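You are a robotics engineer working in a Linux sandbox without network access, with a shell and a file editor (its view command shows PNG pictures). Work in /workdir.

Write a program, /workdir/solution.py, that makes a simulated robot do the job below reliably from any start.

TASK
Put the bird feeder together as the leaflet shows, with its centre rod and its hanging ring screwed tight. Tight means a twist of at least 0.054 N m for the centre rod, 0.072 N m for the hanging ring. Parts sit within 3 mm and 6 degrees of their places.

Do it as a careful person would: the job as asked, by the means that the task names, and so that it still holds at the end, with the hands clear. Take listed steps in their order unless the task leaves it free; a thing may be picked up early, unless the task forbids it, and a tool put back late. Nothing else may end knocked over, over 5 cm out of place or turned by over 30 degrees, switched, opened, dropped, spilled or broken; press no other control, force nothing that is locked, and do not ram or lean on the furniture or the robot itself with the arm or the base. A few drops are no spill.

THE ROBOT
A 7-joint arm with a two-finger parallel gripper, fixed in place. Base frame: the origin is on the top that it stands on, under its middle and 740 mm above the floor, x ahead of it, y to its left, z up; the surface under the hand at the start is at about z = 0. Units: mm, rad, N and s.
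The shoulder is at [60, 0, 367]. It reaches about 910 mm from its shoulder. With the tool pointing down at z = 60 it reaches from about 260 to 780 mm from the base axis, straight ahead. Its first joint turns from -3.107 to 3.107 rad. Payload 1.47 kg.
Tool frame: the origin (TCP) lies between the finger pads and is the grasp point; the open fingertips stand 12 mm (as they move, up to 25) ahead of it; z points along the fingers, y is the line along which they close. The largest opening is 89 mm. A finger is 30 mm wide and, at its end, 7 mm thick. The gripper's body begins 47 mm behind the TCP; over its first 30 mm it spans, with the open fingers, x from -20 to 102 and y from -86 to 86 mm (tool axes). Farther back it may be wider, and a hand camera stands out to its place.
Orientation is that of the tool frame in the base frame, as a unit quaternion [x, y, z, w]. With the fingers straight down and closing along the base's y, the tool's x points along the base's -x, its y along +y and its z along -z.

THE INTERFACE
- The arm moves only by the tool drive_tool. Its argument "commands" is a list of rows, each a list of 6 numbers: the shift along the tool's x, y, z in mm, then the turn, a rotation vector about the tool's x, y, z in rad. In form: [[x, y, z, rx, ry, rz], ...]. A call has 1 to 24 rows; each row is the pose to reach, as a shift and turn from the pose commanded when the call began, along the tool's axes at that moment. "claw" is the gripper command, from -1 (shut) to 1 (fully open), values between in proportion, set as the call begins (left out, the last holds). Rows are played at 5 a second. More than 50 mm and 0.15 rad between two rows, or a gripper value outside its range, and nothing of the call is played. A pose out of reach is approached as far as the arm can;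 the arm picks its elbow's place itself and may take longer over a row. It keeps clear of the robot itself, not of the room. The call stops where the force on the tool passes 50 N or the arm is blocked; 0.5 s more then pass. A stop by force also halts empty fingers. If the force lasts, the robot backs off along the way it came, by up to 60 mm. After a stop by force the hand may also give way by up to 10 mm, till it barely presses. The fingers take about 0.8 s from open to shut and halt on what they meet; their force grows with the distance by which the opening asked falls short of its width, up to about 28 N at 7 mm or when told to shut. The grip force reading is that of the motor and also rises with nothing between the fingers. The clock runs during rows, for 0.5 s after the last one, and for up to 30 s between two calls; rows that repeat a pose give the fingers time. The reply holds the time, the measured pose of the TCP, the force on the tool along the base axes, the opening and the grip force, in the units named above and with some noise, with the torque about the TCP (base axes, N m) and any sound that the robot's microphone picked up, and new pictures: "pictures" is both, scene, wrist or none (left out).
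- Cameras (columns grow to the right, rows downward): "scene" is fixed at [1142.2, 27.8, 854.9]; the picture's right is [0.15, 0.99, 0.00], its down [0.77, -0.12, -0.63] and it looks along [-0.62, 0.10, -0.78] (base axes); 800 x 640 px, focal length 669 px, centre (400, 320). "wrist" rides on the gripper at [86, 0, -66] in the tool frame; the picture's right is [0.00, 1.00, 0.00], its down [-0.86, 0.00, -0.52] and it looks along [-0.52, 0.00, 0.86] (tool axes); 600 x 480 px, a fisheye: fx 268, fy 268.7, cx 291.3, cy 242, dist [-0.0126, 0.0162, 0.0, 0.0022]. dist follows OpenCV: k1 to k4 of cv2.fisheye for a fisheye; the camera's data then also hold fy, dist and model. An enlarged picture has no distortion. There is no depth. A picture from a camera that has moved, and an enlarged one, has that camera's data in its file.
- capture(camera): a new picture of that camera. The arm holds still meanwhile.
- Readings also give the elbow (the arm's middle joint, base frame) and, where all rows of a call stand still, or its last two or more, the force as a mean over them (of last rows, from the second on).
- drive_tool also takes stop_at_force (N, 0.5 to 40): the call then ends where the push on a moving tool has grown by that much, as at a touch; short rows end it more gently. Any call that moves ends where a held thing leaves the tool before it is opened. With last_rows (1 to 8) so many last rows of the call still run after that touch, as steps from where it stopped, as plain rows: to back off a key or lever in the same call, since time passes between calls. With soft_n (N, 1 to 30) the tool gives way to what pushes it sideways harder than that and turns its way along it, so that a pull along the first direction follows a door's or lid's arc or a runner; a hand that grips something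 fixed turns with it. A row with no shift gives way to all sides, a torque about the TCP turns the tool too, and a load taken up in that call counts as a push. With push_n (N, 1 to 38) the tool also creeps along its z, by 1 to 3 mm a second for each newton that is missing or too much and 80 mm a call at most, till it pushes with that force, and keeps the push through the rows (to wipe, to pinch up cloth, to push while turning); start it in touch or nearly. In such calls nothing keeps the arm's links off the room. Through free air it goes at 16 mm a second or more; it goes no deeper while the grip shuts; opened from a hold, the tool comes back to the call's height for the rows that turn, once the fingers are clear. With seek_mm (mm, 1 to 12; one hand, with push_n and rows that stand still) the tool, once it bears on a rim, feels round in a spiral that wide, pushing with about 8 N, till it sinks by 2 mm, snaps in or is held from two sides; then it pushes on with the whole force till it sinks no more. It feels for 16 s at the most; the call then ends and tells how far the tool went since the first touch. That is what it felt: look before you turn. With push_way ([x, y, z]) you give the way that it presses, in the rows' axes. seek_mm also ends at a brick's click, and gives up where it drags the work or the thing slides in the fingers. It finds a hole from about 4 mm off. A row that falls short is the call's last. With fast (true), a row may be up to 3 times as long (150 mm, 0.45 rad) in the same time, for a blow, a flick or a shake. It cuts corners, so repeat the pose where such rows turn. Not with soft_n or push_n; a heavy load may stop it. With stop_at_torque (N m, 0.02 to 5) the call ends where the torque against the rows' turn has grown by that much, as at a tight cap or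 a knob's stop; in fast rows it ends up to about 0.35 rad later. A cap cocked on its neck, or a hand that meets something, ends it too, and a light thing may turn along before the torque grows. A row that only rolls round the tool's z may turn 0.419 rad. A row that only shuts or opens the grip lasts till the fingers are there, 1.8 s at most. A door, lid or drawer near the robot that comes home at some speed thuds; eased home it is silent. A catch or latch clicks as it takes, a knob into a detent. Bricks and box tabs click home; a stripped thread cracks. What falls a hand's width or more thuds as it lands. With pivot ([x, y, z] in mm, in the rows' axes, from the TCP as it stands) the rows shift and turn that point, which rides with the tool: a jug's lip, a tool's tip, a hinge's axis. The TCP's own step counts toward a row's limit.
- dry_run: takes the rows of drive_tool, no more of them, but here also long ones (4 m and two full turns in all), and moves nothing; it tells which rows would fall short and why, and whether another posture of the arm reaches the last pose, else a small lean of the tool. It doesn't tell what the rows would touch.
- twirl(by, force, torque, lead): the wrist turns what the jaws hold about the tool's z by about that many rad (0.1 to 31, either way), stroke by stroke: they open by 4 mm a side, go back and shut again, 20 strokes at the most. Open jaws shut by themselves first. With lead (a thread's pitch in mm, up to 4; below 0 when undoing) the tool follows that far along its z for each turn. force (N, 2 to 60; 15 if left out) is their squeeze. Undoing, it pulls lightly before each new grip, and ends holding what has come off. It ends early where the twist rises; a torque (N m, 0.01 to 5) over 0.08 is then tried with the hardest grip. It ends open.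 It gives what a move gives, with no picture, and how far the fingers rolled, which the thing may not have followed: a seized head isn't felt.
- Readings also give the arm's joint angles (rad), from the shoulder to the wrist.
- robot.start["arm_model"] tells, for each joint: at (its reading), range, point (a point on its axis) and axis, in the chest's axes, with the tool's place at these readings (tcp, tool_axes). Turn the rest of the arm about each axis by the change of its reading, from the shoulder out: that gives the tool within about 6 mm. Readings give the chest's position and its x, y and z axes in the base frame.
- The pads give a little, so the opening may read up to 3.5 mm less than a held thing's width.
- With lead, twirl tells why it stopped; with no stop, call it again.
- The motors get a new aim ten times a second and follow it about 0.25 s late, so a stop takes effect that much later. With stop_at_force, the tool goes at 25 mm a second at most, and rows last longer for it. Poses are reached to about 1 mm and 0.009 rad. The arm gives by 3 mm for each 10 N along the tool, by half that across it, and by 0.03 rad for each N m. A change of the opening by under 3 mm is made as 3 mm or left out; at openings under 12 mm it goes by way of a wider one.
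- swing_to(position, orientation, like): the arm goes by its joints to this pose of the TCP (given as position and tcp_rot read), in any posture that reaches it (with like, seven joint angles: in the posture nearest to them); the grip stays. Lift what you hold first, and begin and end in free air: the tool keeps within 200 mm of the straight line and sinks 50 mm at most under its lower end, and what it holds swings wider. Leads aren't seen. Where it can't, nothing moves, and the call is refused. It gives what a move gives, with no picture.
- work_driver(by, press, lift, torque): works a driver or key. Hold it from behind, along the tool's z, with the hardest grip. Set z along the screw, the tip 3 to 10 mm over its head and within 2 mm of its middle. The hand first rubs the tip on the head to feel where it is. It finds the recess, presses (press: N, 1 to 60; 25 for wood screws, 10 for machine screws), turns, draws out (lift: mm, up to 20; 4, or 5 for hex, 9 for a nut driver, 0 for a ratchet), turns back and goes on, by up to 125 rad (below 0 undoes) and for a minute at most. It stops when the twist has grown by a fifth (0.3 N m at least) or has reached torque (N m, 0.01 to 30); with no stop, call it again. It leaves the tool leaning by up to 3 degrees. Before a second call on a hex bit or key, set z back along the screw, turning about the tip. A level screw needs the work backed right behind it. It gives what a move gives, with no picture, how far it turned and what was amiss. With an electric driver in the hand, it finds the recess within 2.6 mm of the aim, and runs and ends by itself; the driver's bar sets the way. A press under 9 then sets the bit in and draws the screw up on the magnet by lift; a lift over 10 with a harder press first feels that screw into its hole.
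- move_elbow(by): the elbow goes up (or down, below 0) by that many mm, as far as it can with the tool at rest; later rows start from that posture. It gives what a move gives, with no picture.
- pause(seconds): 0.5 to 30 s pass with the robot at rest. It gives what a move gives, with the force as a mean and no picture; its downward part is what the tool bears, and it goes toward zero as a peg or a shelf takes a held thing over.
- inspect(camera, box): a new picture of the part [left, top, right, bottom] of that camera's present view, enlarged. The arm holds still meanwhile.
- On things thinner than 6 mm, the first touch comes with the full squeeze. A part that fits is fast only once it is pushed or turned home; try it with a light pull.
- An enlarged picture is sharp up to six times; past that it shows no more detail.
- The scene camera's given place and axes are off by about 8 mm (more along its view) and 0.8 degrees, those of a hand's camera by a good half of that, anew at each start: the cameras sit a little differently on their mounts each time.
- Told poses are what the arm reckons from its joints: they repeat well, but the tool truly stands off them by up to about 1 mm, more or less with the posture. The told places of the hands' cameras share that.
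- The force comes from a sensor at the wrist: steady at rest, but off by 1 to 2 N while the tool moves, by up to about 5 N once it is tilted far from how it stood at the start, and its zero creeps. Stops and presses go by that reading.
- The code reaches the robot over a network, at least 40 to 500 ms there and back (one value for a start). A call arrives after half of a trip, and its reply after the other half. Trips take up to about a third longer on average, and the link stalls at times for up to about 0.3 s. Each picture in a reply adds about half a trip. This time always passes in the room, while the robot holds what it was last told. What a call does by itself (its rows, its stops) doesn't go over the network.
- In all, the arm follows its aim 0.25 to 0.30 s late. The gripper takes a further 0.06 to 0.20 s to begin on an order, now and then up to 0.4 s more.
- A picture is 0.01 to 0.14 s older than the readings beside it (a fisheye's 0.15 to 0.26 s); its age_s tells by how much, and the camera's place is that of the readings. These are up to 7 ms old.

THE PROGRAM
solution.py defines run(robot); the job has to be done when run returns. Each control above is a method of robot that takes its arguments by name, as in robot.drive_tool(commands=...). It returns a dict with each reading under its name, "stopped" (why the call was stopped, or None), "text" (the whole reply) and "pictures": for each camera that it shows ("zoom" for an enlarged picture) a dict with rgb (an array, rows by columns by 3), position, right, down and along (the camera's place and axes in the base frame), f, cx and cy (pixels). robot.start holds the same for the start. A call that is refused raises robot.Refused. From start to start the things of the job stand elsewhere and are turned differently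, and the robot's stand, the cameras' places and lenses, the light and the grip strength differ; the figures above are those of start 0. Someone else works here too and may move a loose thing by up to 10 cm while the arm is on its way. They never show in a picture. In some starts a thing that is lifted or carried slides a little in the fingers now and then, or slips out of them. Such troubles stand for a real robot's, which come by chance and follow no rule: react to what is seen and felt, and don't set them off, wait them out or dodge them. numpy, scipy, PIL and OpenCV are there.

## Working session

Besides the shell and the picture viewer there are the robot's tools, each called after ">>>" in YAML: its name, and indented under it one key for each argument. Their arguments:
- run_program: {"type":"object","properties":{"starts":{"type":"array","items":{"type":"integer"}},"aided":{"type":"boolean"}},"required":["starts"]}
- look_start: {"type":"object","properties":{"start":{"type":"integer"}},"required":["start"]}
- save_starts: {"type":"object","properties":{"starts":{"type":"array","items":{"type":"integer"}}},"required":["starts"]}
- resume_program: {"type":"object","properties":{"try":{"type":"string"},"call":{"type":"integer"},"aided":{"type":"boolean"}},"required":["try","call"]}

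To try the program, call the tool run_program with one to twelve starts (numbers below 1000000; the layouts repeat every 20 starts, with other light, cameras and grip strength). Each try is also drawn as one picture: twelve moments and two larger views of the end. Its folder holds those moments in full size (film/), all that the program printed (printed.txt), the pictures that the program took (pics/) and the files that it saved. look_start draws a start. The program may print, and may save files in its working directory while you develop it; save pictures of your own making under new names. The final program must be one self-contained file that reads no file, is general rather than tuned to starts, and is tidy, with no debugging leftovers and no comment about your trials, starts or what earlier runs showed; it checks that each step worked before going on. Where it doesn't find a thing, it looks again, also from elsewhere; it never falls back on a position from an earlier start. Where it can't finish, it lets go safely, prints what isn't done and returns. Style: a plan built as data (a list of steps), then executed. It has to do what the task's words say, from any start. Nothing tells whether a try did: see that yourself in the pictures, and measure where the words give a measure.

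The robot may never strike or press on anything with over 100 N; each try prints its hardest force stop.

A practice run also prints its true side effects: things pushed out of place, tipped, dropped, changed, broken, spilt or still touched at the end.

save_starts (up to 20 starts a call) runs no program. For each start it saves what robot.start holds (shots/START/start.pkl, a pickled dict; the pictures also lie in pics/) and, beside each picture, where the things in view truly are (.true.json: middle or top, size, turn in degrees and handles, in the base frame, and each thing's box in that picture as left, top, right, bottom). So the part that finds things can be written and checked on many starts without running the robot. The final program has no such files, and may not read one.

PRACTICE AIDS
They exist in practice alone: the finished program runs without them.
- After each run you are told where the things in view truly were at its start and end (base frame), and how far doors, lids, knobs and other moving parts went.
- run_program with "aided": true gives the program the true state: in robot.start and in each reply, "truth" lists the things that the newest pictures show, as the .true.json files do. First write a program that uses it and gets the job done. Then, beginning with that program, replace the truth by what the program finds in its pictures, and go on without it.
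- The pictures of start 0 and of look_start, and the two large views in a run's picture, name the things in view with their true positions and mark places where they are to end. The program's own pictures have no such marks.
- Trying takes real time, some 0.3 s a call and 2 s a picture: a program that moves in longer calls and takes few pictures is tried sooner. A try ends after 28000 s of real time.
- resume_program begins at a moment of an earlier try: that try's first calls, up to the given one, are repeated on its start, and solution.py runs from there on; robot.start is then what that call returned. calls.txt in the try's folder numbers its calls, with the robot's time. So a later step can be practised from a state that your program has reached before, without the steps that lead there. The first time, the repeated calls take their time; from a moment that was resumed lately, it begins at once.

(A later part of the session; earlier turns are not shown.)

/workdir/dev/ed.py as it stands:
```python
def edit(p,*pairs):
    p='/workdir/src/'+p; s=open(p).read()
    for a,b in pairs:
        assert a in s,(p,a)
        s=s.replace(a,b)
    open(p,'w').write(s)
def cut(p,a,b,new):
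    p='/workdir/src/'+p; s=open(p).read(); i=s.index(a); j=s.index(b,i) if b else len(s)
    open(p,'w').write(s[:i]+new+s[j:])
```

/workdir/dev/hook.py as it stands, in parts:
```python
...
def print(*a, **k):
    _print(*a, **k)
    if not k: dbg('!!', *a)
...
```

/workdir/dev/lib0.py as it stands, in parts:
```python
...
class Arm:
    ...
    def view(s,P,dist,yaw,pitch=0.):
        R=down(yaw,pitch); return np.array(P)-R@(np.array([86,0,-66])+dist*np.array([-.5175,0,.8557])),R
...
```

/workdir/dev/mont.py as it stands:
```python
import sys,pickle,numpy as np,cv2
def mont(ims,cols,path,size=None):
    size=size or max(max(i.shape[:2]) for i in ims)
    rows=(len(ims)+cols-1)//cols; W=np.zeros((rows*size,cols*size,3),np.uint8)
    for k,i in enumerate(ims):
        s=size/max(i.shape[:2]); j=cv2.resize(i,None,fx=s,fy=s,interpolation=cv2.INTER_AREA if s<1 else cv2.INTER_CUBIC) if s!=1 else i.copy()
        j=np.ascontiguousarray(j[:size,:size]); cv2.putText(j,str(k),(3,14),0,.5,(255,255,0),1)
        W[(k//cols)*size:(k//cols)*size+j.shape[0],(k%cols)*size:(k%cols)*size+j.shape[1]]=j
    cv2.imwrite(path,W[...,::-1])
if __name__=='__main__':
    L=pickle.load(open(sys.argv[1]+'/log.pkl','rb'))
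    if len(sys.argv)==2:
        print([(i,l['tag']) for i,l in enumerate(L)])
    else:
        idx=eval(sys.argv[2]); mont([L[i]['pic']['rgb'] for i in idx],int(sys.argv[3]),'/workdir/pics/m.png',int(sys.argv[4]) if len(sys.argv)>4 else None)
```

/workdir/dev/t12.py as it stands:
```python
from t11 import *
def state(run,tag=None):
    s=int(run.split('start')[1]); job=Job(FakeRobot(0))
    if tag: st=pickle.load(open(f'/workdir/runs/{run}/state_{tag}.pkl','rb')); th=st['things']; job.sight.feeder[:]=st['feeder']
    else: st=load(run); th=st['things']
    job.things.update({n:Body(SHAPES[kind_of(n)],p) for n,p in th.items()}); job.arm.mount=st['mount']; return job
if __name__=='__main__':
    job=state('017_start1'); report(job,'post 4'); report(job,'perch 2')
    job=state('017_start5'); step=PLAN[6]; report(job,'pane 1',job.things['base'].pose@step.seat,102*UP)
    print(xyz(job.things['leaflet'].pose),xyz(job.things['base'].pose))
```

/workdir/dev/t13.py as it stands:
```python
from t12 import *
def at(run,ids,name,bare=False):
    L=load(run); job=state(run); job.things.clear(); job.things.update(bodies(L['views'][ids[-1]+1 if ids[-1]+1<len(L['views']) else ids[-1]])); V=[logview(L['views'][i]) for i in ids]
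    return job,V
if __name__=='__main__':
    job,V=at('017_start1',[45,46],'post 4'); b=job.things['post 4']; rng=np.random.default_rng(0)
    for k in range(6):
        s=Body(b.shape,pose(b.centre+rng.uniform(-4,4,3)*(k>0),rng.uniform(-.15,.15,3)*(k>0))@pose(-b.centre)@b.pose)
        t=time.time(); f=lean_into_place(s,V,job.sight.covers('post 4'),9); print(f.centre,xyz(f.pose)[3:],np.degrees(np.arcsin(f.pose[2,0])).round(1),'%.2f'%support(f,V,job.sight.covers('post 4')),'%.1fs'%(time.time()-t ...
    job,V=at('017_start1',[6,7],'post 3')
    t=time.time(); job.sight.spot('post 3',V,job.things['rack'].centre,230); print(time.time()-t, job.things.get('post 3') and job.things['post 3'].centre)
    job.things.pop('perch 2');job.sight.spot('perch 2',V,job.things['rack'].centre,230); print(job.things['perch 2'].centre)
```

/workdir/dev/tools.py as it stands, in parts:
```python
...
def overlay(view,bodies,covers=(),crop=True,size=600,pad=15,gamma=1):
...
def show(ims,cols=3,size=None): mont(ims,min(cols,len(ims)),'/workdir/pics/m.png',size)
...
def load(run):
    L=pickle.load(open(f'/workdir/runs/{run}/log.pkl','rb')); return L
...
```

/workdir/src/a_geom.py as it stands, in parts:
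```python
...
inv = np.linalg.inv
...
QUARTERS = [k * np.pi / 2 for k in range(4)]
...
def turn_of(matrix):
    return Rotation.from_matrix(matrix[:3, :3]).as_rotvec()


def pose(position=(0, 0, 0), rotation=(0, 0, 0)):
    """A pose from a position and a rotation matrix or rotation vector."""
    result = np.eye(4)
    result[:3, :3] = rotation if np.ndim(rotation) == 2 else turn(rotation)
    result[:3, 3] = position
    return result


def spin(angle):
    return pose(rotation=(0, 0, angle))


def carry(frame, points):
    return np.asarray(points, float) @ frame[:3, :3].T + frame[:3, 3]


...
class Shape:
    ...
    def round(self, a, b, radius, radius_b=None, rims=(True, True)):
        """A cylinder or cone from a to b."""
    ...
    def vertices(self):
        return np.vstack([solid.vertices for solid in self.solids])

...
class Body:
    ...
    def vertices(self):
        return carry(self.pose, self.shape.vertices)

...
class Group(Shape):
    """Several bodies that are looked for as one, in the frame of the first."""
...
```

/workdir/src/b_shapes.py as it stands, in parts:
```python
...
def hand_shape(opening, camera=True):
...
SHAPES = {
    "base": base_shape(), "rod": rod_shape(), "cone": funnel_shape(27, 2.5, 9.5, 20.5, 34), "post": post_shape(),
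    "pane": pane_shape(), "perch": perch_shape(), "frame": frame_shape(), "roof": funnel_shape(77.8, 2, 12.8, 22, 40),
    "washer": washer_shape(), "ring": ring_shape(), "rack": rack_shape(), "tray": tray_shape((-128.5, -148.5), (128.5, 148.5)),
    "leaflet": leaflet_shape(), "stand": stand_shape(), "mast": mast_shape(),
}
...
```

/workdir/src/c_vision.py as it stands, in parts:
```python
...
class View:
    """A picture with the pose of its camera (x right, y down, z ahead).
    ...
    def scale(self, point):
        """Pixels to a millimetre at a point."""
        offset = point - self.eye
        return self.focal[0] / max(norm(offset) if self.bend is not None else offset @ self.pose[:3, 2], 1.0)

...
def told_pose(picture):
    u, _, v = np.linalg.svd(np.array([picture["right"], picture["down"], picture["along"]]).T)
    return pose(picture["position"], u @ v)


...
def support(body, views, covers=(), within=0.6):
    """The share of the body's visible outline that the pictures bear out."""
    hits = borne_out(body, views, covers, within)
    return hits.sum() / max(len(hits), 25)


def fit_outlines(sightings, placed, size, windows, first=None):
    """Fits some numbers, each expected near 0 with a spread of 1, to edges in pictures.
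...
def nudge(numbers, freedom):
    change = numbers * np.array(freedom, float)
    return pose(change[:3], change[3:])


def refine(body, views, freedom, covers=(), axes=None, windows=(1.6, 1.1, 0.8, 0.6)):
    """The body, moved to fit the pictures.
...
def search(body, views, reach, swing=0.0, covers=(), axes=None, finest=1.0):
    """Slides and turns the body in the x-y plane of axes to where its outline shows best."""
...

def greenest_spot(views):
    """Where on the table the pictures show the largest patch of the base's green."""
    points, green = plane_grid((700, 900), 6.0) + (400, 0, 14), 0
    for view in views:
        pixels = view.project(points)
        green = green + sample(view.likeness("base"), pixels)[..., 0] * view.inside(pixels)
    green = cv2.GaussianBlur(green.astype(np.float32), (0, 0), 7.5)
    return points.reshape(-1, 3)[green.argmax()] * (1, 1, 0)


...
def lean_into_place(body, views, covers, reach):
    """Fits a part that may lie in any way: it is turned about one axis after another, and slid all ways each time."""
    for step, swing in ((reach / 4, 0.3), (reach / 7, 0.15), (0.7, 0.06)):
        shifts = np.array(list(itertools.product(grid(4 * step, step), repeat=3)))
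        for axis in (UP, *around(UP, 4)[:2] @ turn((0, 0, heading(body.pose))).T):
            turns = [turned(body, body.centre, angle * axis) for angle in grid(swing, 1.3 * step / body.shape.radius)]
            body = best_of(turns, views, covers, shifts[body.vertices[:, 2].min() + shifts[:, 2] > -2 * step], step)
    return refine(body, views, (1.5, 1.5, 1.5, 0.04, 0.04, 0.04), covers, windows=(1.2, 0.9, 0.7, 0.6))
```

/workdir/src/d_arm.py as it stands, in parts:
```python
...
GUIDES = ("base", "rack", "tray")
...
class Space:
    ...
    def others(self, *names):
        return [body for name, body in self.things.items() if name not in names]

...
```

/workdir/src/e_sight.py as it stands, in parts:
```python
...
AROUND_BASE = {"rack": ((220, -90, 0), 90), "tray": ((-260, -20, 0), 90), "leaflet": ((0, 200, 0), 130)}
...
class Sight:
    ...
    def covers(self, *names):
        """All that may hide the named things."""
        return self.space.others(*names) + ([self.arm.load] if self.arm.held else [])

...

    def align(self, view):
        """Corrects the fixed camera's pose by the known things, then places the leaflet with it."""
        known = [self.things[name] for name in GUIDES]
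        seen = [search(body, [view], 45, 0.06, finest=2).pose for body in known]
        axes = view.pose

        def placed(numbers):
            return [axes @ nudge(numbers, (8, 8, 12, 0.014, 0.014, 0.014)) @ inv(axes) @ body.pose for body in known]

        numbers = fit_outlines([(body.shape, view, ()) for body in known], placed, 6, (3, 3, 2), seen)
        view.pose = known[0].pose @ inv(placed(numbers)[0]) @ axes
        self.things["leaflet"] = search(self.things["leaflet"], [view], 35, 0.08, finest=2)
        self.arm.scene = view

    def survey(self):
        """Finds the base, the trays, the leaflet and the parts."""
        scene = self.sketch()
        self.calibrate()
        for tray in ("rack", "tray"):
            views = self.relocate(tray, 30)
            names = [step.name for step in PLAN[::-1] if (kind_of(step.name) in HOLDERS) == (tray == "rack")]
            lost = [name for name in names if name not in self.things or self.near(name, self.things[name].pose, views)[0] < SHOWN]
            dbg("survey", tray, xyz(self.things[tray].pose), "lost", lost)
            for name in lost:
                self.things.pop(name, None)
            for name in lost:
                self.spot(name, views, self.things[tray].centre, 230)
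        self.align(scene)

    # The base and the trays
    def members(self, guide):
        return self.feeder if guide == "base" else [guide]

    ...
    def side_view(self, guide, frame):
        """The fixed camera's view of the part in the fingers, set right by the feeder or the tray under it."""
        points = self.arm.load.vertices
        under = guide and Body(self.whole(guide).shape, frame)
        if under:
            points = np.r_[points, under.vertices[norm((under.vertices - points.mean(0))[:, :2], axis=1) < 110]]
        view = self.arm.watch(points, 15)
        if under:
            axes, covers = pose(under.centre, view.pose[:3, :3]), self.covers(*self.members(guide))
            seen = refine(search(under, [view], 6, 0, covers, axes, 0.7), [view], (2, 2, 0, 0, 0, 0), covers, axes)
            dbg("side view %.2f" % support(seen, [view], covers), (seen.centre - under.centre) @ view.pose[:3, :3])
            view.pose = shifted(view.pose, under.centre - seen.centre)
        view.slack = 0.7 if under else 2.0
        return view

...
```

```bash
cd /workdir; cat dev/tools.py dev/t11.py dev/t21.py; ./b end; cd dev; timeout 500 python3 t7.py "[0,1,2]" 2>&1 | tail -8
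```

```text
import sys,pickle,glob,json; sys.path.insert(0,'/workdir/dev')
import numpy as np
np.set_printoptions(precision=2,suppress=True,linewidth=200)
for f in sorted(glob.glob('/workdir/src/*.py')): exec(compile(open(f).read(),f,'exec'),globals())
from mont import mont
M0=np.array([[0,1,0],[-.8557,0,-.5175],[-.5175,0,.8557]]).T; m0=np.array([86,0,-66.])
def overlay(view,bodies,covers=(),crop=True,size=600,pad=15,gamma=1):
    U=[view.project(visible_edges(b,view,covers,3)[0]) for b in bodies]; A=np.vstack(U)
    lo,hi=np.zeros(2,int),view.size
    if crop and len(A): lo=np.maximum(A.min(0)-pad,0).astype(int); hi=np.minimum(A.max(0)+pad,view.size).astype(int)
    im=view.rgb[lo[1]:hi[1],lo[0]:hi[0]]; k=size/max(im.shape[:2]); im=cv2.resize(im,None,fx=k,fy=k,interpolation=cv2.INTER_CUBIC)
    if gamma!=1: im=(255*(im/255.)**gamma).astype(np.uint8)
    for j,V in enumerate(U):
        for u in (V-lo+.5)*k-.5: cv2.circle(im,tuple((u*16).astype(int).tolist()),11,[(255,0,255),(0,255,255),(255,255,0)][j%3],-1,16,4)
    return im
def oldview(l,cal=pickle.load(open('/workdir/dev/cal0.pkl','rb'))):
    if l['camera']=='scene': return View(l['pic'])
    T=told_pose(l['pic'])[:3,:3]@M0.T
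    return View(l['pic'],pose(l['pic']['position']-T@m0-[1.2,-1.2,0],T),pose(m0+cal[3:],turn(cal[:3])@M0))
def start(s): return pickle.load(open(f'/workdir/shots/{s}/start.pkl','rb'))
def truth(s): return json.load(open(f'/workdir/shots/{s}/pics/000_scene.true.json'))['things']
def show(ims,cols=3,size=None): mont(ims,min(cols,len(ims)),'/workdir/pics/m.png',size)
def xyz(T): return np.r_[T[:3,3],np.degrees(heading(T)),np.degrees(lean(T))]
def load(run):
    L=pickle.load(open(f'/workdir/runs/{run}/log.pkl','rb')); return L
def logview(l,mount=None):
    v=View(l['pic'],l['tool'],l['mount'] if mount is None else mount,[Body(hand_shape(round(l['opening']),False),l['tool'])] if l['tool'] is not None else [],l.get('tint',(-.08,.08,0)))
    if l['tool'] is None and l.get('scene') is not None: v.pose=l['scene']; v.covers=[Body(hand_shape(round(l['opening'])),l['at'])]
    return v
def bodies(l): return {n:Body(SHAPES[n.split()[0]],p) for n,p in l['things'].items()}
class FakeRobot:
    def __init__(s,n): s.start=start(n)
def fake(n,things=None,mount=None,tool=None):
    arm=Arm(FakeRobot(n)); sp=Space(arm)
    if things: sp.things.update({k:Body(SHAPES[k.split()[0]],p.copy()) for k,p in things.items()})
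    if mount is not None: arm.mount=mount
    if tool is not None: arm.tool=tool; arm.angles=arm.joints.solve(tool)
    return arm,sp
def dbg(*a): print(*a)
from t7 import *
from collections import Counter
def why(job,name,part,grip,lift):
    P=job.planner; tool,wide=part@grip.tool,grip.opening
    if tool[2,2]>-.45: return 'tilt'
    if abs(P.joints.wrist_turn(tool))>WRIST_LIMIT: return 'wrist'
    checks=[(tool,wide,.7),(shifted(tool,lift),grip.width,3),(backed(tool,HOVER),wide,5),(tool,grip.width,.7)]+[(shifted(tool,h*unit(lift)),grip.width,2) for h in np.arange(12,norm(lift),20)]+[(backed(tool,d),wide,2) for d in (15,35)]
    for k,(at,o,m) in enumerate(checks):
        b=Body(hand_shape(round(o)),at)
        if b.vertices[:,2].min()<m: return 'table'
        for n,other in job.things.items():
            need=m+ROUGHLY_KNOWN.get(n,0)
            if n!=name and gap_between(b,other,need)<need: return '%s@%d'%(n,k)
    post=[P.joints.solve(at) for at,_,_ in checks[:3]]
    if any(a is None for a in post): return 'ik'+''.join('x' if a is None else '-' for a in post)
    if not all(job.space.links_clear(a,5) for a in post): return 'links'
    if np.ptp(post,axis=0).max()>.9: return 'ptp'
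    return 'ok'
def report(job,name,part=None,lift=None):
    kind=kind_of(name); part=job.things[name].pose if part is None else part; lift=job.planner.lift(name) if lift is None else lift
    print(name,xyz(part),'lift',lift)
    for k,g in enumerate(KINDS[kind].grips):
        c=Counter(why(job,name,part@a,g,lift) for a in KINDS[kind].symmetries)
        if set(c)!={'tilt'} and (kind!='frame' or k<22): print('  g%d'%k,dict(c))
if __name__=='__main__':
    job=nominal(int(sys.argv[1])); name=sys.argv[2]
    for step in PLAN:
        if step.name==name: break
        job.things[step.name].pose=job.things['base'].pose@step.seat
    print({n:xyz(b.pose)[[0,1,3]] for n,b in job.things.items() if n in ('base','rack','tray','leaflet')})
    report(job,name)
    if len(sys.argv)>3: report(job,name,job.things['base'].pose@step.seat,(step.mouth-step.seat[2,3]+20)*UP)
from t12 import *
job=state('018_start9','perch2'); step=PLAN[12]; m=job.planner.choose(step); name=step.name
arm=job.arm; part=m.start; arm.tool=shifted(part@m.grip.tool,job.planner.lift(name)); arm.angles=arm.joints.solve(arm.tool); arm.opening=12
arm.held=Body(SHAPES['perch'],inv(m.grip.tool)); job.things.pop(name)
goal=raised(job.planner.frame(m.place)@m.seat@m.grip.tool,m.place.entry+20); print(xyz(goal),arm.joints.solve(goal),arm.angles)
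for h in (0,20,50,80,110,180,260):
    t=raised(goal,h); a=arm.joints.solve(t)
    print(h,a is not None and job.space.links_clear(a,3),{n:round(min(gap_between(Body(hand_shape(12),t),b,40),gap_between(Body(arm.held.shape,t@arm.held.pose),b,40)),1) for n,b in job.things.items() if min(gap_between(Body(hand_shape(12),t),b,40),gap_between(Body(arm.held.shape,t@arm.held.pose),b,40))<40})
print(next(job.space.routes(goal),None))
2095 solution.py
start 0 rod 1:F/g0 cone:F/g8 post 1:F/g0 post 2:F/g0 post 3:F/g0 post 4:F/g0 pane 1:F/g3 pane 2:F/g3 pane 3:F/g3 pane 4:F/g3 perch 1:F/g6 perch 2:F/g3 perch 3:F/g5 perch 4:F/g6 frame:F/g23 roof:F/g0 washer:F/g1 ring:F/g0
start 1 rod 1:F/g0 cone:F/g8 post 1:F/g0 post 2:F/g0 post 3:F/g0 post 4:F/g0 pane 1:F/g3 pane 2:F/g9 pane 3:F/g3 pane 4:F/g3 perch 1:F/g4 perch 2:F/g3 perch 3:F/g19 perch 4:F/g4 frame:F/g27(4s) roof:F/g0 washer:F/g3 ring:F/g1
start 2 rod 1:F/g3 cone:F/g8 post 1:F/g0 post 2:F/g0 post 3:F/g0 post 4:F/g1 pane 1:F/g6 pane 2:F/g6 pane 3:F/g6 pane 4:F/g6 perch 1:F/g4 perch 2:F/g5 perch 3:F/g20 perch 4:F/g3 frame:F/g11 roof:F/g4 washer:F/g2 ring:F/g10
```

```bash
cd /workdir/dev; timeout 250 python3 t21.py 2>&1 | tail -12 | cut -c1-250 & timeout 250 python3 t13.py 2>&1 | tail; wait
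```

```text
50 True {'post 2': np.float64(23.2), 'post 3': np.float64(24.9), 'pane 1': np.float64(33.0), 'pane 2': np.float64(32.5), 'pane 3': np.float64(23.9)}
80 True {'post 2': np.float64(32.1), 'post 3': np.float64(32.1), 'pane 3': np.float64(37.8)}
110 True {}
180 True {}
260 True {}
[('swing', array([[  0.71,  -0.7 ,   0.07, 353.82],
       [ -0.66,  -0.63,   0.41,   6.71],
       [ -0.24,  -0.34,  -0.91, 274.82],
       [  0.  ,   0.  ,   0.  ,   1.  ]]), array([-0.2 , -0.54, -0.07,  2.73,  0.46,  1.04,  0.28])), ('line', array([[  0.71,  -0.7 ,   0.07, 353.82],
       [ -0.66,  -0.63,   0.41,   6.71],
       [ -0.24,  -0.34,  -0.91,  94.82],
       [  0.  ,   0.  ,   0.  ,   1.  ]]), array([-0.14,  0.09,  0.01,  2.78,  1.07,  0.5 , -0.35]))]
  File "/workdir/src/c_vision.py", line 250, in best_of
    merits = (contrasts(body, views, covers, shifts, step) - 0.25).sum(1)
              ~~~~~~~~~^^^^^^^^^^^^^^^^^^^^^^^^^^^^^^^^^^^
  File "/workdir/src/c_vision.py", line 237, in contrasts
    change = norm(sample(image, pixels + reach * normals) - sample(image, pixels - reach * normals), axis=2)
                  ~~~~~~^^^^^^^^^^^^^^^^^^^^^^^^^^^^^^^^^
  File "/workdir/src/c_vision.py", line 102, in sample
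    return values.reshape(grid.shape[0] * 2048, -1)[:len(flat)].reshape(*pixels.shape[:-1], -1)
           ~~~~~~~~~~~~~~~~~~~~~~~~~~~~~~~~~~~~~~~~~~~~~~~~~~~~~~~~~~~~^^^^^^^^^^^^^^^^^^^^^^^^
ValueError: cannot reshape array of size 0 into shape (0,372,newaxis)
```

```bash
cd /workdir/dev; cat > t22.py <<'E'
from t12 import *
# offline: sketch-like search + align on logged scene views
for run in ['018_start%d'%s for s in (1,2,3,5,6,8,9)]:
    L=load(run); l=L['views'][1]; assert l['tool'] is None
    s=int(run.split('start')[1]); t=time.time()
    views=[View(l['pic'],covers=[Body(hand_shape(89),l['at'])])]
    base = search(Body(SHAPES["base"], pose(greenest_spot(views))), views, 25, np.pi / 4, finest=2)
    guesses = [{name: search(Body(SHAPES[name], base.pose @ spin(side) @ pose(place)), views, reach, 0.25, finest=3)
                        for name, (place, reach) in AROUND_BASE.items()} for side in QUARTERS]
    found = max(guesses, key=lambda guess: sum(support(body, views, within=2) for body in guess.values()))
    st=pickle.load(open(f'/workdir/runs/{run}/state_survey.pkl','rb'))
    print(run,[round(support(b,views,within=2),2) for b in (base,*found.values())],[(xyz(b.pose)-xyz(st['things'][n]))[[0,1,3]].round(0) for n,b in dict(found,base=base).items()],'%.0fs'%(time.time()-t))
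    job=state(run,'survey'); before=job.things['leaflet'].pose.copy(); job.sight.align(views[0])
    print('   aligned',[round(support(job.things[n],views,job.sight.covers(n),within=1),2) for n in GUIDES],(xyz(job.things['leaflet'].pose)-xyz(before))[:4],(inv(told_pose(l['pic']))@views[0].pose)[:3,3],turn_of(inv(told_pose(l['pic']))@views[0].pose)*1000)
E
timeout 500 python3 t22.py 2>&1 | tail -20
```

```text
Traceback (most recent call last):
  File "/workdir/dev/t22.py", line 6, in <module>
    views=[View(l['pic'],covers=[Body(hand_shape(89),l['at'])])]
                                                     ~^^^^^^
KeyError: 'at'
```

```bash
cd /workdir/dev; python3 - <<'E'
from ed import *
edit('c_vision.py',("shifts[body.vertices[:, 2].min() + shifts[:, 2] > -2 * step], step)","shifts[shifts[:, 2] >= min(-2 * step - body.vertices[:, 2].min(), 0)], step)"))
E
sed -i "s/views=\[View(l\['pic'\],covers=\[Body(hand_shape(89),l\['at'\])\])\]/views=[View(l['pic'])]/" t22.py
timeout 500 python3 t22.py 2>&1 | tail -20 & timeout 500 python3 t13.py 2>&1 | tail -14; wait
```

```text
018_start1 [np.float32(0.74), np.float32(0.64), np.float32(0.95), np.float32(0.53)] [array([-2., 23., -1.]), array([-12.,  47.,  -1.]), array([ 3., 42., -3.]), array([-8., 33., -0.])] 4s
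   aligned [np.float32(0.38), np.float32(0.49), np.float32(0.82)] [0. 0. 0. 0.] [  6.64 -12.79   8.08] [  5.46 -16.79   4.34]
018_start2 [np.float32(0.78), np.float32(0.81), np.float32(0.84), np.float32(0.72)] [array([  7., -20.,   1.]), array([ 20., -21.,  -0.]), array([ 15., -24.,   1.]), array([ 10., -19.,  90.])] 4s
   aligned [np.float32(0.55), np.float32(0.67), np.float32(0.6)] [0. 0. 0. 0.] [ 15.6  -18.18  -2.09] [-0.29 -7.08  3.48]
018_start3 [np.float32(0.79), np.float32(0.7), np.float32(0.89), np.float32(0.72)] [array([-35., -14.,   1.]), array([-12., -14.,   2.]), array([ -8., -21.,   1.]), array([-26., -15.,   1.])] 3s
   aligned [np.float32(0.47), np.float32(0.59), np.float32(0.78)] [0. 0. 0. 0.] [21.19 23.75 10.33] [ 2.43 -3.81 33.  ]
018_start5 [np.float32(0.85), np.float32(0.81), np.float32(0.94), np.float32(0.78)] [array([-8.,  2., -1.]), array([-6.,  6., -1.]), array([-2.,  8.,  0.]), array([-6.,  6., -0.])] 3s
   aligned [np.float32(0.75), np.float32(0.84), np.float32(0.89)] [0. 0. 0. 0.] [ 1.15  1.46 -5.62] [-2.28 -4.84 -3.44]
018_start6 [np.float32(0.88), np.float32(0.78), np.float32(1.0), np.float32(0.59)] [array([-3., -5.,  0.]), array([ 1., -5., -1.]), array([ 0., -9., -1.]), array([-1., -3.,  0.])] 3s
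   aligned [np.float32(0.76), np.float32(0.82), np.float32(0.94)] [  5.01 -10.45   0.    -2.42] [ 2.03 -1.7   4.25] [-1.19  1.58  0.17]
018_start8 [np.float32(0.86), np.float32(0.64), np.float32(0.84), np.float32(0.76)] [array([17., -4.,  1.]), array([ 6.,  4., -0.]), array([ 6., -0.,  0.]), array([  4.,  -0., -91.])] 4s
   aligned [np.float32(0.59), np.float32(0.8), np.float32(0.81)] [0. 0. 0. 0.] [-6.86 -5.83  1.89] [-2.82  5.44  3.3 ]
018_start9 [np.float32(0.8), np.float32(0.77), np.float32(0.8), np.float32(0.66)] [array([12., -9., -1.]), array([14., -5., -0.]), array([ 17., -10.,  -1.]), array([16., -8., -1.])] 4s
   aligned [np.float32(0.69), np.float32(0.78), np.float32(0.78)] [ 0.7  -1.12  0.    0.64] [-11.02  -0.64  -7.25] [ 0.77 -4.58 -1.42]
[406.05 293.75  18.1 ] [-46.1   97.23] 7.3 0.89 9.3s
[408.99 295.     7.47] [-40.87  96.56] -33.3 0.70 5.1s
[406.06 293.75  18.1 ] [-46.1   97.24] 7.3 0.89 8.3s
[406.05 293.74  18.1 ] [-46.1   97.24] 7.3 0.90 7.4s
[404.69 295.21  18.38] [-44.11  97.07] -9.5 0.86 9.0s
[405.4  294.46  18.61] [-45.18  97.61] 0.2 0.94 7.4s
spot post 3 0.56 [433.21 334.11   1.41 -39.24  74.71]
16.875514268875122 [403.64 296.01  14.59]
spot perch 2 0.73 [468.38 374.37  21.4  -58.75 109.55]
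[451.43 364.17  14.37]
```

```bash
cd /workdir/dev; cat > t23.py <<'E'
from t12 import *
ims=[]
for s in (1,3):
    run='018_start%d'%s; L=load(run); l=L['views'][1]; v=View(l['pic']); job=state(run,'survey'); job.sight.align(v)
    ims.append(overlay(v,[job.things[n] for n in GUIDES],size=900))
    print(l['pic']['f'],l['pic']['cx'],l['pic']['cy'],l['pic']['position'],{k:l['pic'][k] for k in l['pic'] if k not in('rgb','f','cx','cy','position','right','down','along')})
show(ims,1)
E
timeout 200 python3 t23.py
```

```text
792.7 400.0 320.0 [673.9 886.6 620. ] {'age_s': 0.027}
879.2 400.0 320.0 [1466.1  115.1 1103.5] {'age_s': 0.025}
```

View /workdir/pics/m.png

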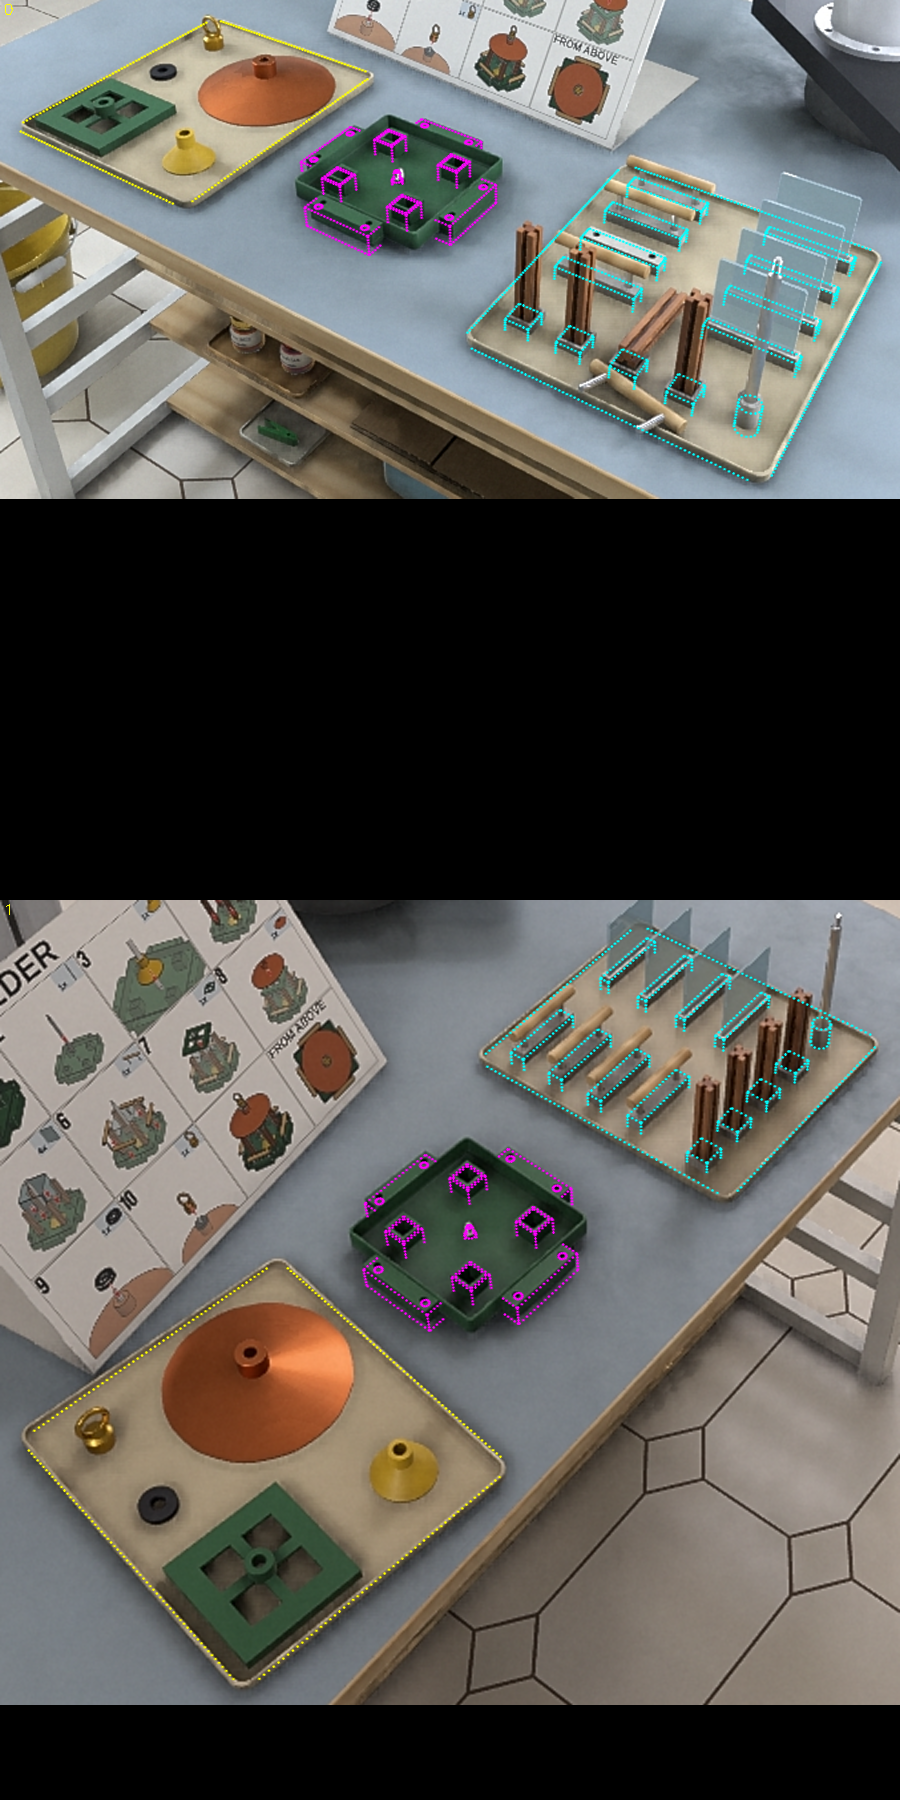

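```bash
cd /workdir/dev; cat > t23.py <<'E'
from t12 import *
def align2(self, view, windows, parts):
    known = [self.things[name] for name in GUIDES]
    seen = [search(body, [view], 45, 0.06, finest=2).pose for body in known]
    axes = view.pose
    def placed(numbers):
        return [axes @ nudge(numbers, (8, 8, 12, 0.014, 0.014, 0.014)) @ inv(axes) @ body.pose for body in known]
    numbers = fit_outlines([(body.shape, view, ()) for body in known], placed, 6, windows, seen)
    view.pose = known[0].pose @ inv(placed(numbers)[0]) @ axes
    if parts:
        whole=Body(Group([b for n,b in self.things.items() if n not in('stand','mast','leaflet')]),self.things['base'].pose)
        whole=Body(Group([self.things['base']]+self.space.others('stand','mast','leaflet','base')),self.things['base'].pose)
        ax=pose(whole.centre,view.pose[:3,:3])
        seen=refine(whole,[view],(30,30,60,.1,.1,.1),(),ax,windows=parts)
        view.pose=whole.pose@inv(seen.pose)@view.pose
ims=[]
for s in (1,2,3,5,6,8,9):
    run='018_start%d'%s; L=load(run); l=L['views'][1]
    for w,p in (((3,3,2),0),((4,4,4,3,3,2,2,1.5),0),((3,3,2),(4,4,3,3,2,2,1.5))):
        t=time.time(); v=View(l['pic']); job=state(run,'survey'); align2(job.sight,v,w,p)
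        print(s,np.array([support(job.things[n],[v],job.sight.covers(n),within=1) for n in (*GUIDES,'roof','post 1','rod 1')]),(inv(told_pose(l['pic']))@v.pose)[:3,3],turn_of(inv(told_pose(l['pic']))@v.pose)*1000,'%.0fs'%(time.time()-t))
E
timeout 500 python3 t23.py
```

```text
1 [0.38 0.49 0.82 0.24 0.49 0.55] [  6.64 -12.79   8.08] [  5.46 -16.79   4.34] 1s
1 [0.43 0.49 0.75 0.26 0.36 0.5 ] [ 4.35 -7.86  8.47] [  9.05 -14.82   6.47] 1s
1 [0.52 0.49 0.77 0.71 0.26 0.72] [  4.81 -11.8    1.07] [  5.24 -17.13  -0.7 ] 1s
2 [0.55 0.67 0.6  0.47 0.53 0.31] [ 15.6  -18.18  -2.09] [-0.29 -7.08  3.48] 1s
2 [0.55 0.73 0.77 0.55 0.84 0.26] [  8.3  -12.18  -2.5 ] [5.67 0.03 2.52] 1s
2 [0.56 0.71 0.61 0.86 0.82 0.53] [  2.49 -14.96  -1.44] [2.86 5.34 0.81] 1s
3 [0.47 0.59 0.78 0.19 0.59 0.29] [21.19 23.75 10.33] [ 2.43 -3.81 33.  ] 0s
3 [0.55 0.7  0.81 0.4  0.5  0.64] [ 3.44 12.51 13.  ] [-5.74  8.67 22.24] 1s
3 [0.75 0.76 0.9  0.85 0.64 0.71] [ 7.24 -3.23  5.06] [-16.95   6.78  13.11] 1s
5 [0.75 0.84 0.89 0.92 0.66 0.72] [ 1.15  1.46 -5.62] [-2.28 -4.84 -3.44] 1s
5 [0.75 0.83 0.88 0.95 0.69 0.76] [ 0.52  0.37 -5.94] [-3.04 -4.41 -3.31] 1s
5 [0.77 0.84 0.84 0.95 0.73 0.76] [-1.42 -5.19 -7.25] [-6.92 -3.1  -3.05] 1s
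6 [0.76 0.82 0.94 0.88 0.74 0.79] [ 2.03 -1.7   4.25] [-1.19  1.58  0.17] 1s
6 [0.76 0.83 0.95 0.87 0.73 0.79] [ 2.24 -1.63  4.33] [-1.12  1.38  0.29] 1s
6 [0.76 0.81 0.9  0.93 0.75 0.77] [ 0.02 -2.87  3.58] [-2.35  3.38 -1.02] 1s
8 [0.59 0.8  0.81 0.32 0.77 0.77] [-6.86 -5.83  1.89] [-2.82  5.44  3.3 ] 1s
8 [0.59 0.8  0.81 0.34 0.76 0.84] [-7.75 -6.44  0.9 ] [-3.4   6.26  2.7 ] 1s
8 [0.79 0.82 0.75 0.93 0.78 0.94] [-3.67 -5.17  0.38] [-2.53  3.19 -0.91] 1s
9 [0.69 0.78 0.78 0.71 0.61 0.64] [-11.02  -0.64  -7.25] [ 0.77 -4.58 -1.42] 1s
9 [0.73 0.79 0.88 0.9  0.74 0.71] [-3.54 -1.26 -8.67] [  0.22 -11.59   4.17] 1s
9 [0.72 0.79 0.88 0.91 0.74 0.69] [-2.43 -2.74 -9.06] [ -1.23 -12.47   4.24] 1s
```

```bash
cd /workdir/dev; cat > t23.py <<'E'
from t12 import *
def align3(self, view, windows):
    known = [self.things[name] for name in GUIDES]
    seen = [search(body, [view], 45, 0.06, finest=2).pose for body in known]
    axes = view.pose
    def placed(numbers):
        return [axes @ nudge(numbers, (16, 16, 24, 0.028, 0.028, 0.028)) @ inv(axes) @ body.pose for body in known]
    numbers = fit_outlines([(body.shape, view, ()) for body in known], placed, 6, (3,3), seen)
    view.pose = known[0].pose @ inv(placed(numbers)[0]) @ axes
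    names=[n for n in self.things if n not in('stand','mast','leaflet')]
    known=[self.things[n] for n in names]; axes=view.pose
    def placed(numbers):
        return [axes @ nudge(numbers, (16, 16, 24, 0.028, 0.028, 0.028)) @ inv(axes) @ body.pose for body in known]
    numbers = fit_outlines([(body.shape, view, self.covers(n)) for n,body in zip(names,known)], placed, 6, windows)
    view.pose = known[0].pose @ inv(placed(numbers)[0]) @ axes
ims=[]
for s in (1,2,3,5,6,8,9):
    run='018_start%d'%s; L=load(run); l=L['views'][1]
    for w in ((4,3,2),(4,4,4,3,3,2,2,1.5)):
        t=time.time(); v=View(l['pic']); job=state(run,'survey'); align3(job.sight,v,w)
        print(s,np.array([support(job.things[n],[v],job.sight.covers(n),within=1) for n in (*GUIDES,'roof','post 1','rod 1')]),(inv(told_pose(l['pic']))@v.pose)[:3,3],turn_of(inv(told_pose(l['pic']))@v.pose)*1000,'%.0fs'%(time.time()-t))
    if s in (1,2): ims.append(overlay(v,[b for n,b in job.things.items() if n not in('stand','mast','leaflet')],size=1100))
show(ims,1)
E
timeout 500 python3 t23.py
```

```text
1 [0.41 0.47 0.54 0.3  0.38 0.57] [  0.15 -13.     2.46] [  4.66 -11.27   4.06] 1s
1 [0.61 0.64 0.63 0.84 0.83 0.78] [-3.37 -3.38 -4.26] [ 13.32 -10.36  -5.55] 2s
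2 [0.56 0.69 0.63 0.87 0.73 0.55] [  0.96 -14.22  -1.7 ] [3.57 6.72 0.31] 1s
2 [0.56 0.69 0.63 0.86 0.73 0.57] [  0.71 -13.28  -1.4 ] [ 4.46  6.96 -0.04] 2s
3 [0.68 0.73 0.55 0.86 0.66 0.71] [11.51  0.14  6.01] [-14.52   3.59  17.77] 1s
3 [0.76 0.77 0.88 0.84 0.67 0.72] [ 8.17 -0.85  5.69] [-15.52   6.06  14.07] 2s
5 [0.76 0.84 0.86 0.95 0.73 0.72] [-1.1  -5.82 -7.94] [-7.42 -3.37 -2.63] 1s
5 [0.75 0.84 0.86 0.96 0.73 0.72] [-1.08 -5.93 -7.86] [-7.49 -3.39 -2.58] 2s
6 [0.76 0.78 0.88 0.89 0.78 0.78] [-1.66 -4.1   3.51] [-3.6   5.01 -1.95] 1s
6 [0.77 0.78 0.88 0.91 0.79 0.76] [-1.69 -4.54  3.48] [-4.02  5.03 -2.05] 2s
8 [0.8  0.83 0.77 0.91 0.75 0.96] [-4.35 -5.2   0.35] [-2.6   3.9  -1.48] 1s
8 [0.79 0.83 0.77 0.91 0.77 0.94] [-4.15 -5.5   0.24] [-2.9   3.68 -1.24] 2s
9 [0.74 0.78 0.91 0.9  0.74 0.67] [-3.9  -3.72 -8.71] [ -2.28 -11.09   3.4 ] 1s
9 [0.74 0.77 0.91 0.9  0.73 0.67] [-3.89 -3.98 -8.73] [ -2.56 -11.08   3.42] 2s
```

View /workdir/pics/m.png

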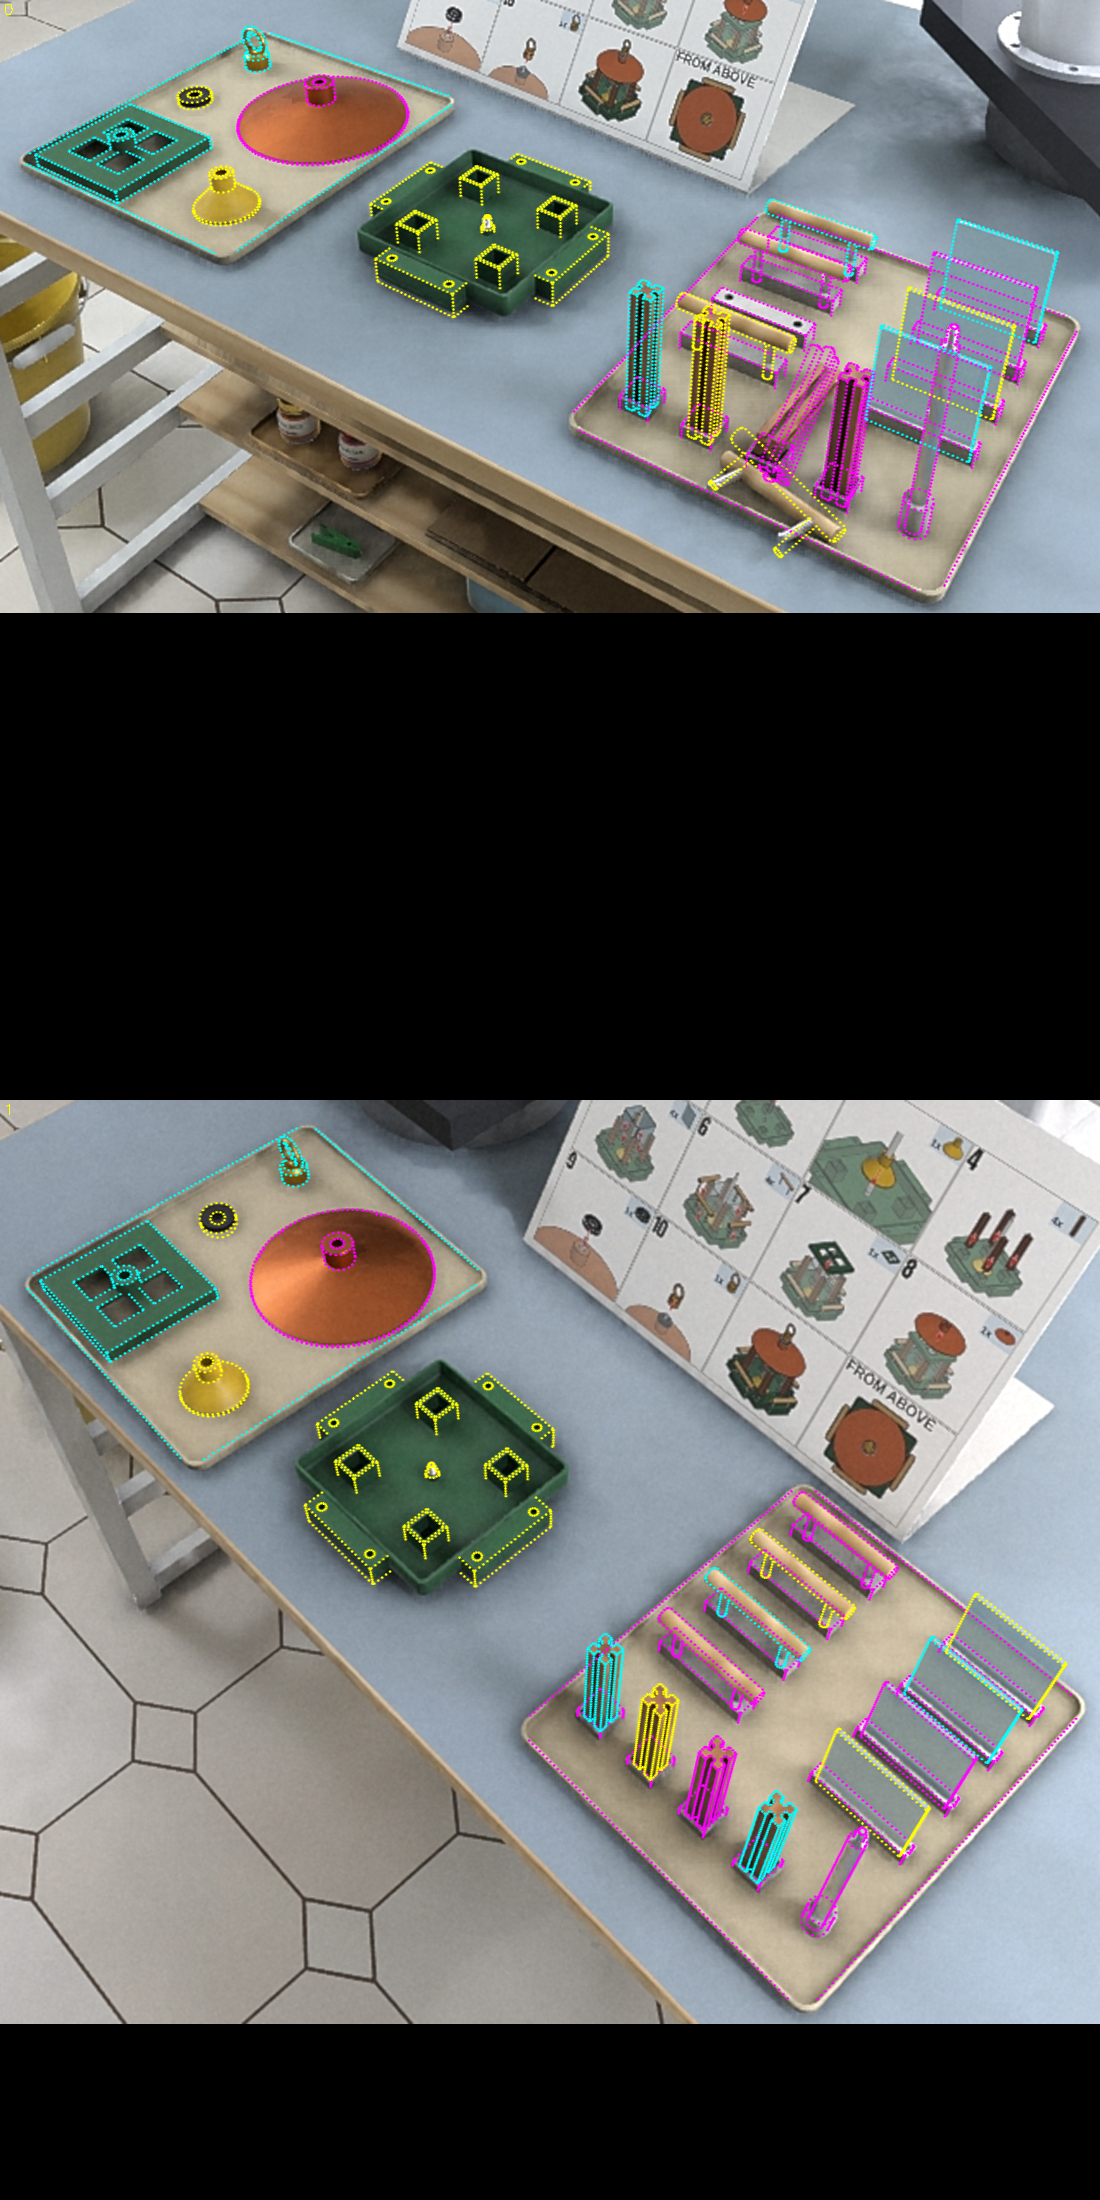

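```bash
cd /workdir/dev; python3 - <<'E'
from ed import *
edit('c_vision.py',('''def greenest_spot(views):''','''def register(view, body, reach, covers=()):
    """Corrects the pose of a picture that is up to reach off, so that it shows a body where that is."""
    axes, pixel = pose(body.centre, view.pose[:3, :3]), max(1 / view.scale(body.centre), 0.5)
    seen = search(body, [view], reach, reach / 1000, covers, axes, 1.4 * pixel)
    freedom = reach * np.array([1, 1, 1, 0.002, 0.002, 0.002])
    seen = refine(seen, [view], freedom, covers, axes, pixel * np.array([4, 4, 3, 3, 2, 2, 1.5]))
    view.pose = body.pose @ inv(seen.pose) @ view.pose


def greenest_spot(views):'''))
cut('e_sight.py','    def align(self, view):','    def survey(self):','')
edit('e_sight.py',('''        self.align(scene)
''','''        register(scene, Body(Group([self.things["base"], *self.space.others("base", "stand", "mast", "leaflet")]), self.things["base"].pose), 45)
        self.things["leaflet"] = search(self.things["leaflet"], [scene], 35, 0.08, finest=2)
        self.arm.scene = scene
'''))
cut('e_sight.py','''        if under:
            axes, covers''','''        view.slack =''','''        if under:
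            register(view, under, 6, self.covers(*self.members(guide)))
            dbg("side view %.2f" % support(under, [view], self.covers(*self.members(guide))), carry(inv(view.pose), under.centre) - carry(inv(self.arm.scene.pose), under.centre), 1000 * turn_of(inv(view.pose) @ self.arm.scene.pose))
''')
E
cat > t23.py <<'E'
from t12 import *
for run in ['018_start%d'%s for s in (1,2,3,5,6,8,9)]+['017_start0','017_start4']:
    L=load(run); l=L['views'][1]
    t=time.time(); v=View(l['pic']); job=state(run,'survey'); self=job.sight
    register(v, Body(Group([self.things["base"], *self.space.others("base", "stand", "mast", "leaflet")]), self.things["base"].pose), 45)
    print(run,np.array([support(job.things[n],[v],job.sight.covers(n),within=1) for n in (*GUIDES,'roof','post 1','rod 1')]),(inv(told_pose(l['pic']))@v.pose)[:3,3],turn_of(inv(told_pose(l['pic']))@v.pose)*1000,'%.0fs'%(time.time()-t))
E
timeout 500 python3 t23.py
```

```text
018_start1 [0.63 0.7  0.58 0.85 0.83 0.77] [-4.92 -3.52 -5.75] [13.25 -8.63 -5.8 ] 3s
018_start2 [0.57 0.71 0.61 0.86 0.85 0.51] [  2.5  -15.09  -1.44] [2.76 5.33 0.81] 3s
018_start3 [0.75 0.77 0.89 0.86 0.63 0.73] [ 7.23 -3.26  5.01] [-16.96   6.77  13.06] 3s
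018_start5 [0.76 0.85 0.85 0.95 0.72 0.74] [-1.24 -5.16 -7.22] [-6.91 -3.23 -3.  ] 3s
018_start6 [0.75 0.81 0.9  0.91 0.76 0.75] [-0.16 -2.71  3.61] [-2.2   3.54 -1.12] 3s
018_start8 [0.79 0.82 0.75 0.93 0.75 0.96] [-3.74 -5.25  0.31] [-2.58  3.26 -1.14] 3s
018_start9 [0.73 0.79 0.88 0.92 0.74 0.69] [-2.99 -3.18 -9.14] [ -1.6  -11.95   3.77] 2s
017_start0 [0.69 0.75 0.97 0.93 0.72 0.91] [ 3.17 -0.1  -4.71] [ -0.8  -13.16  -7.39] 2s
017_start4 [0.77 0.81 0.69 0.94 0.9  0.76] [ 4.95 -5.89 -7.27] [ -3.07 -13.59 -11.1 ] 2s
```

```bash
cd /workdir; ./b "pane 2"
```

```text
2090 solution.py
```

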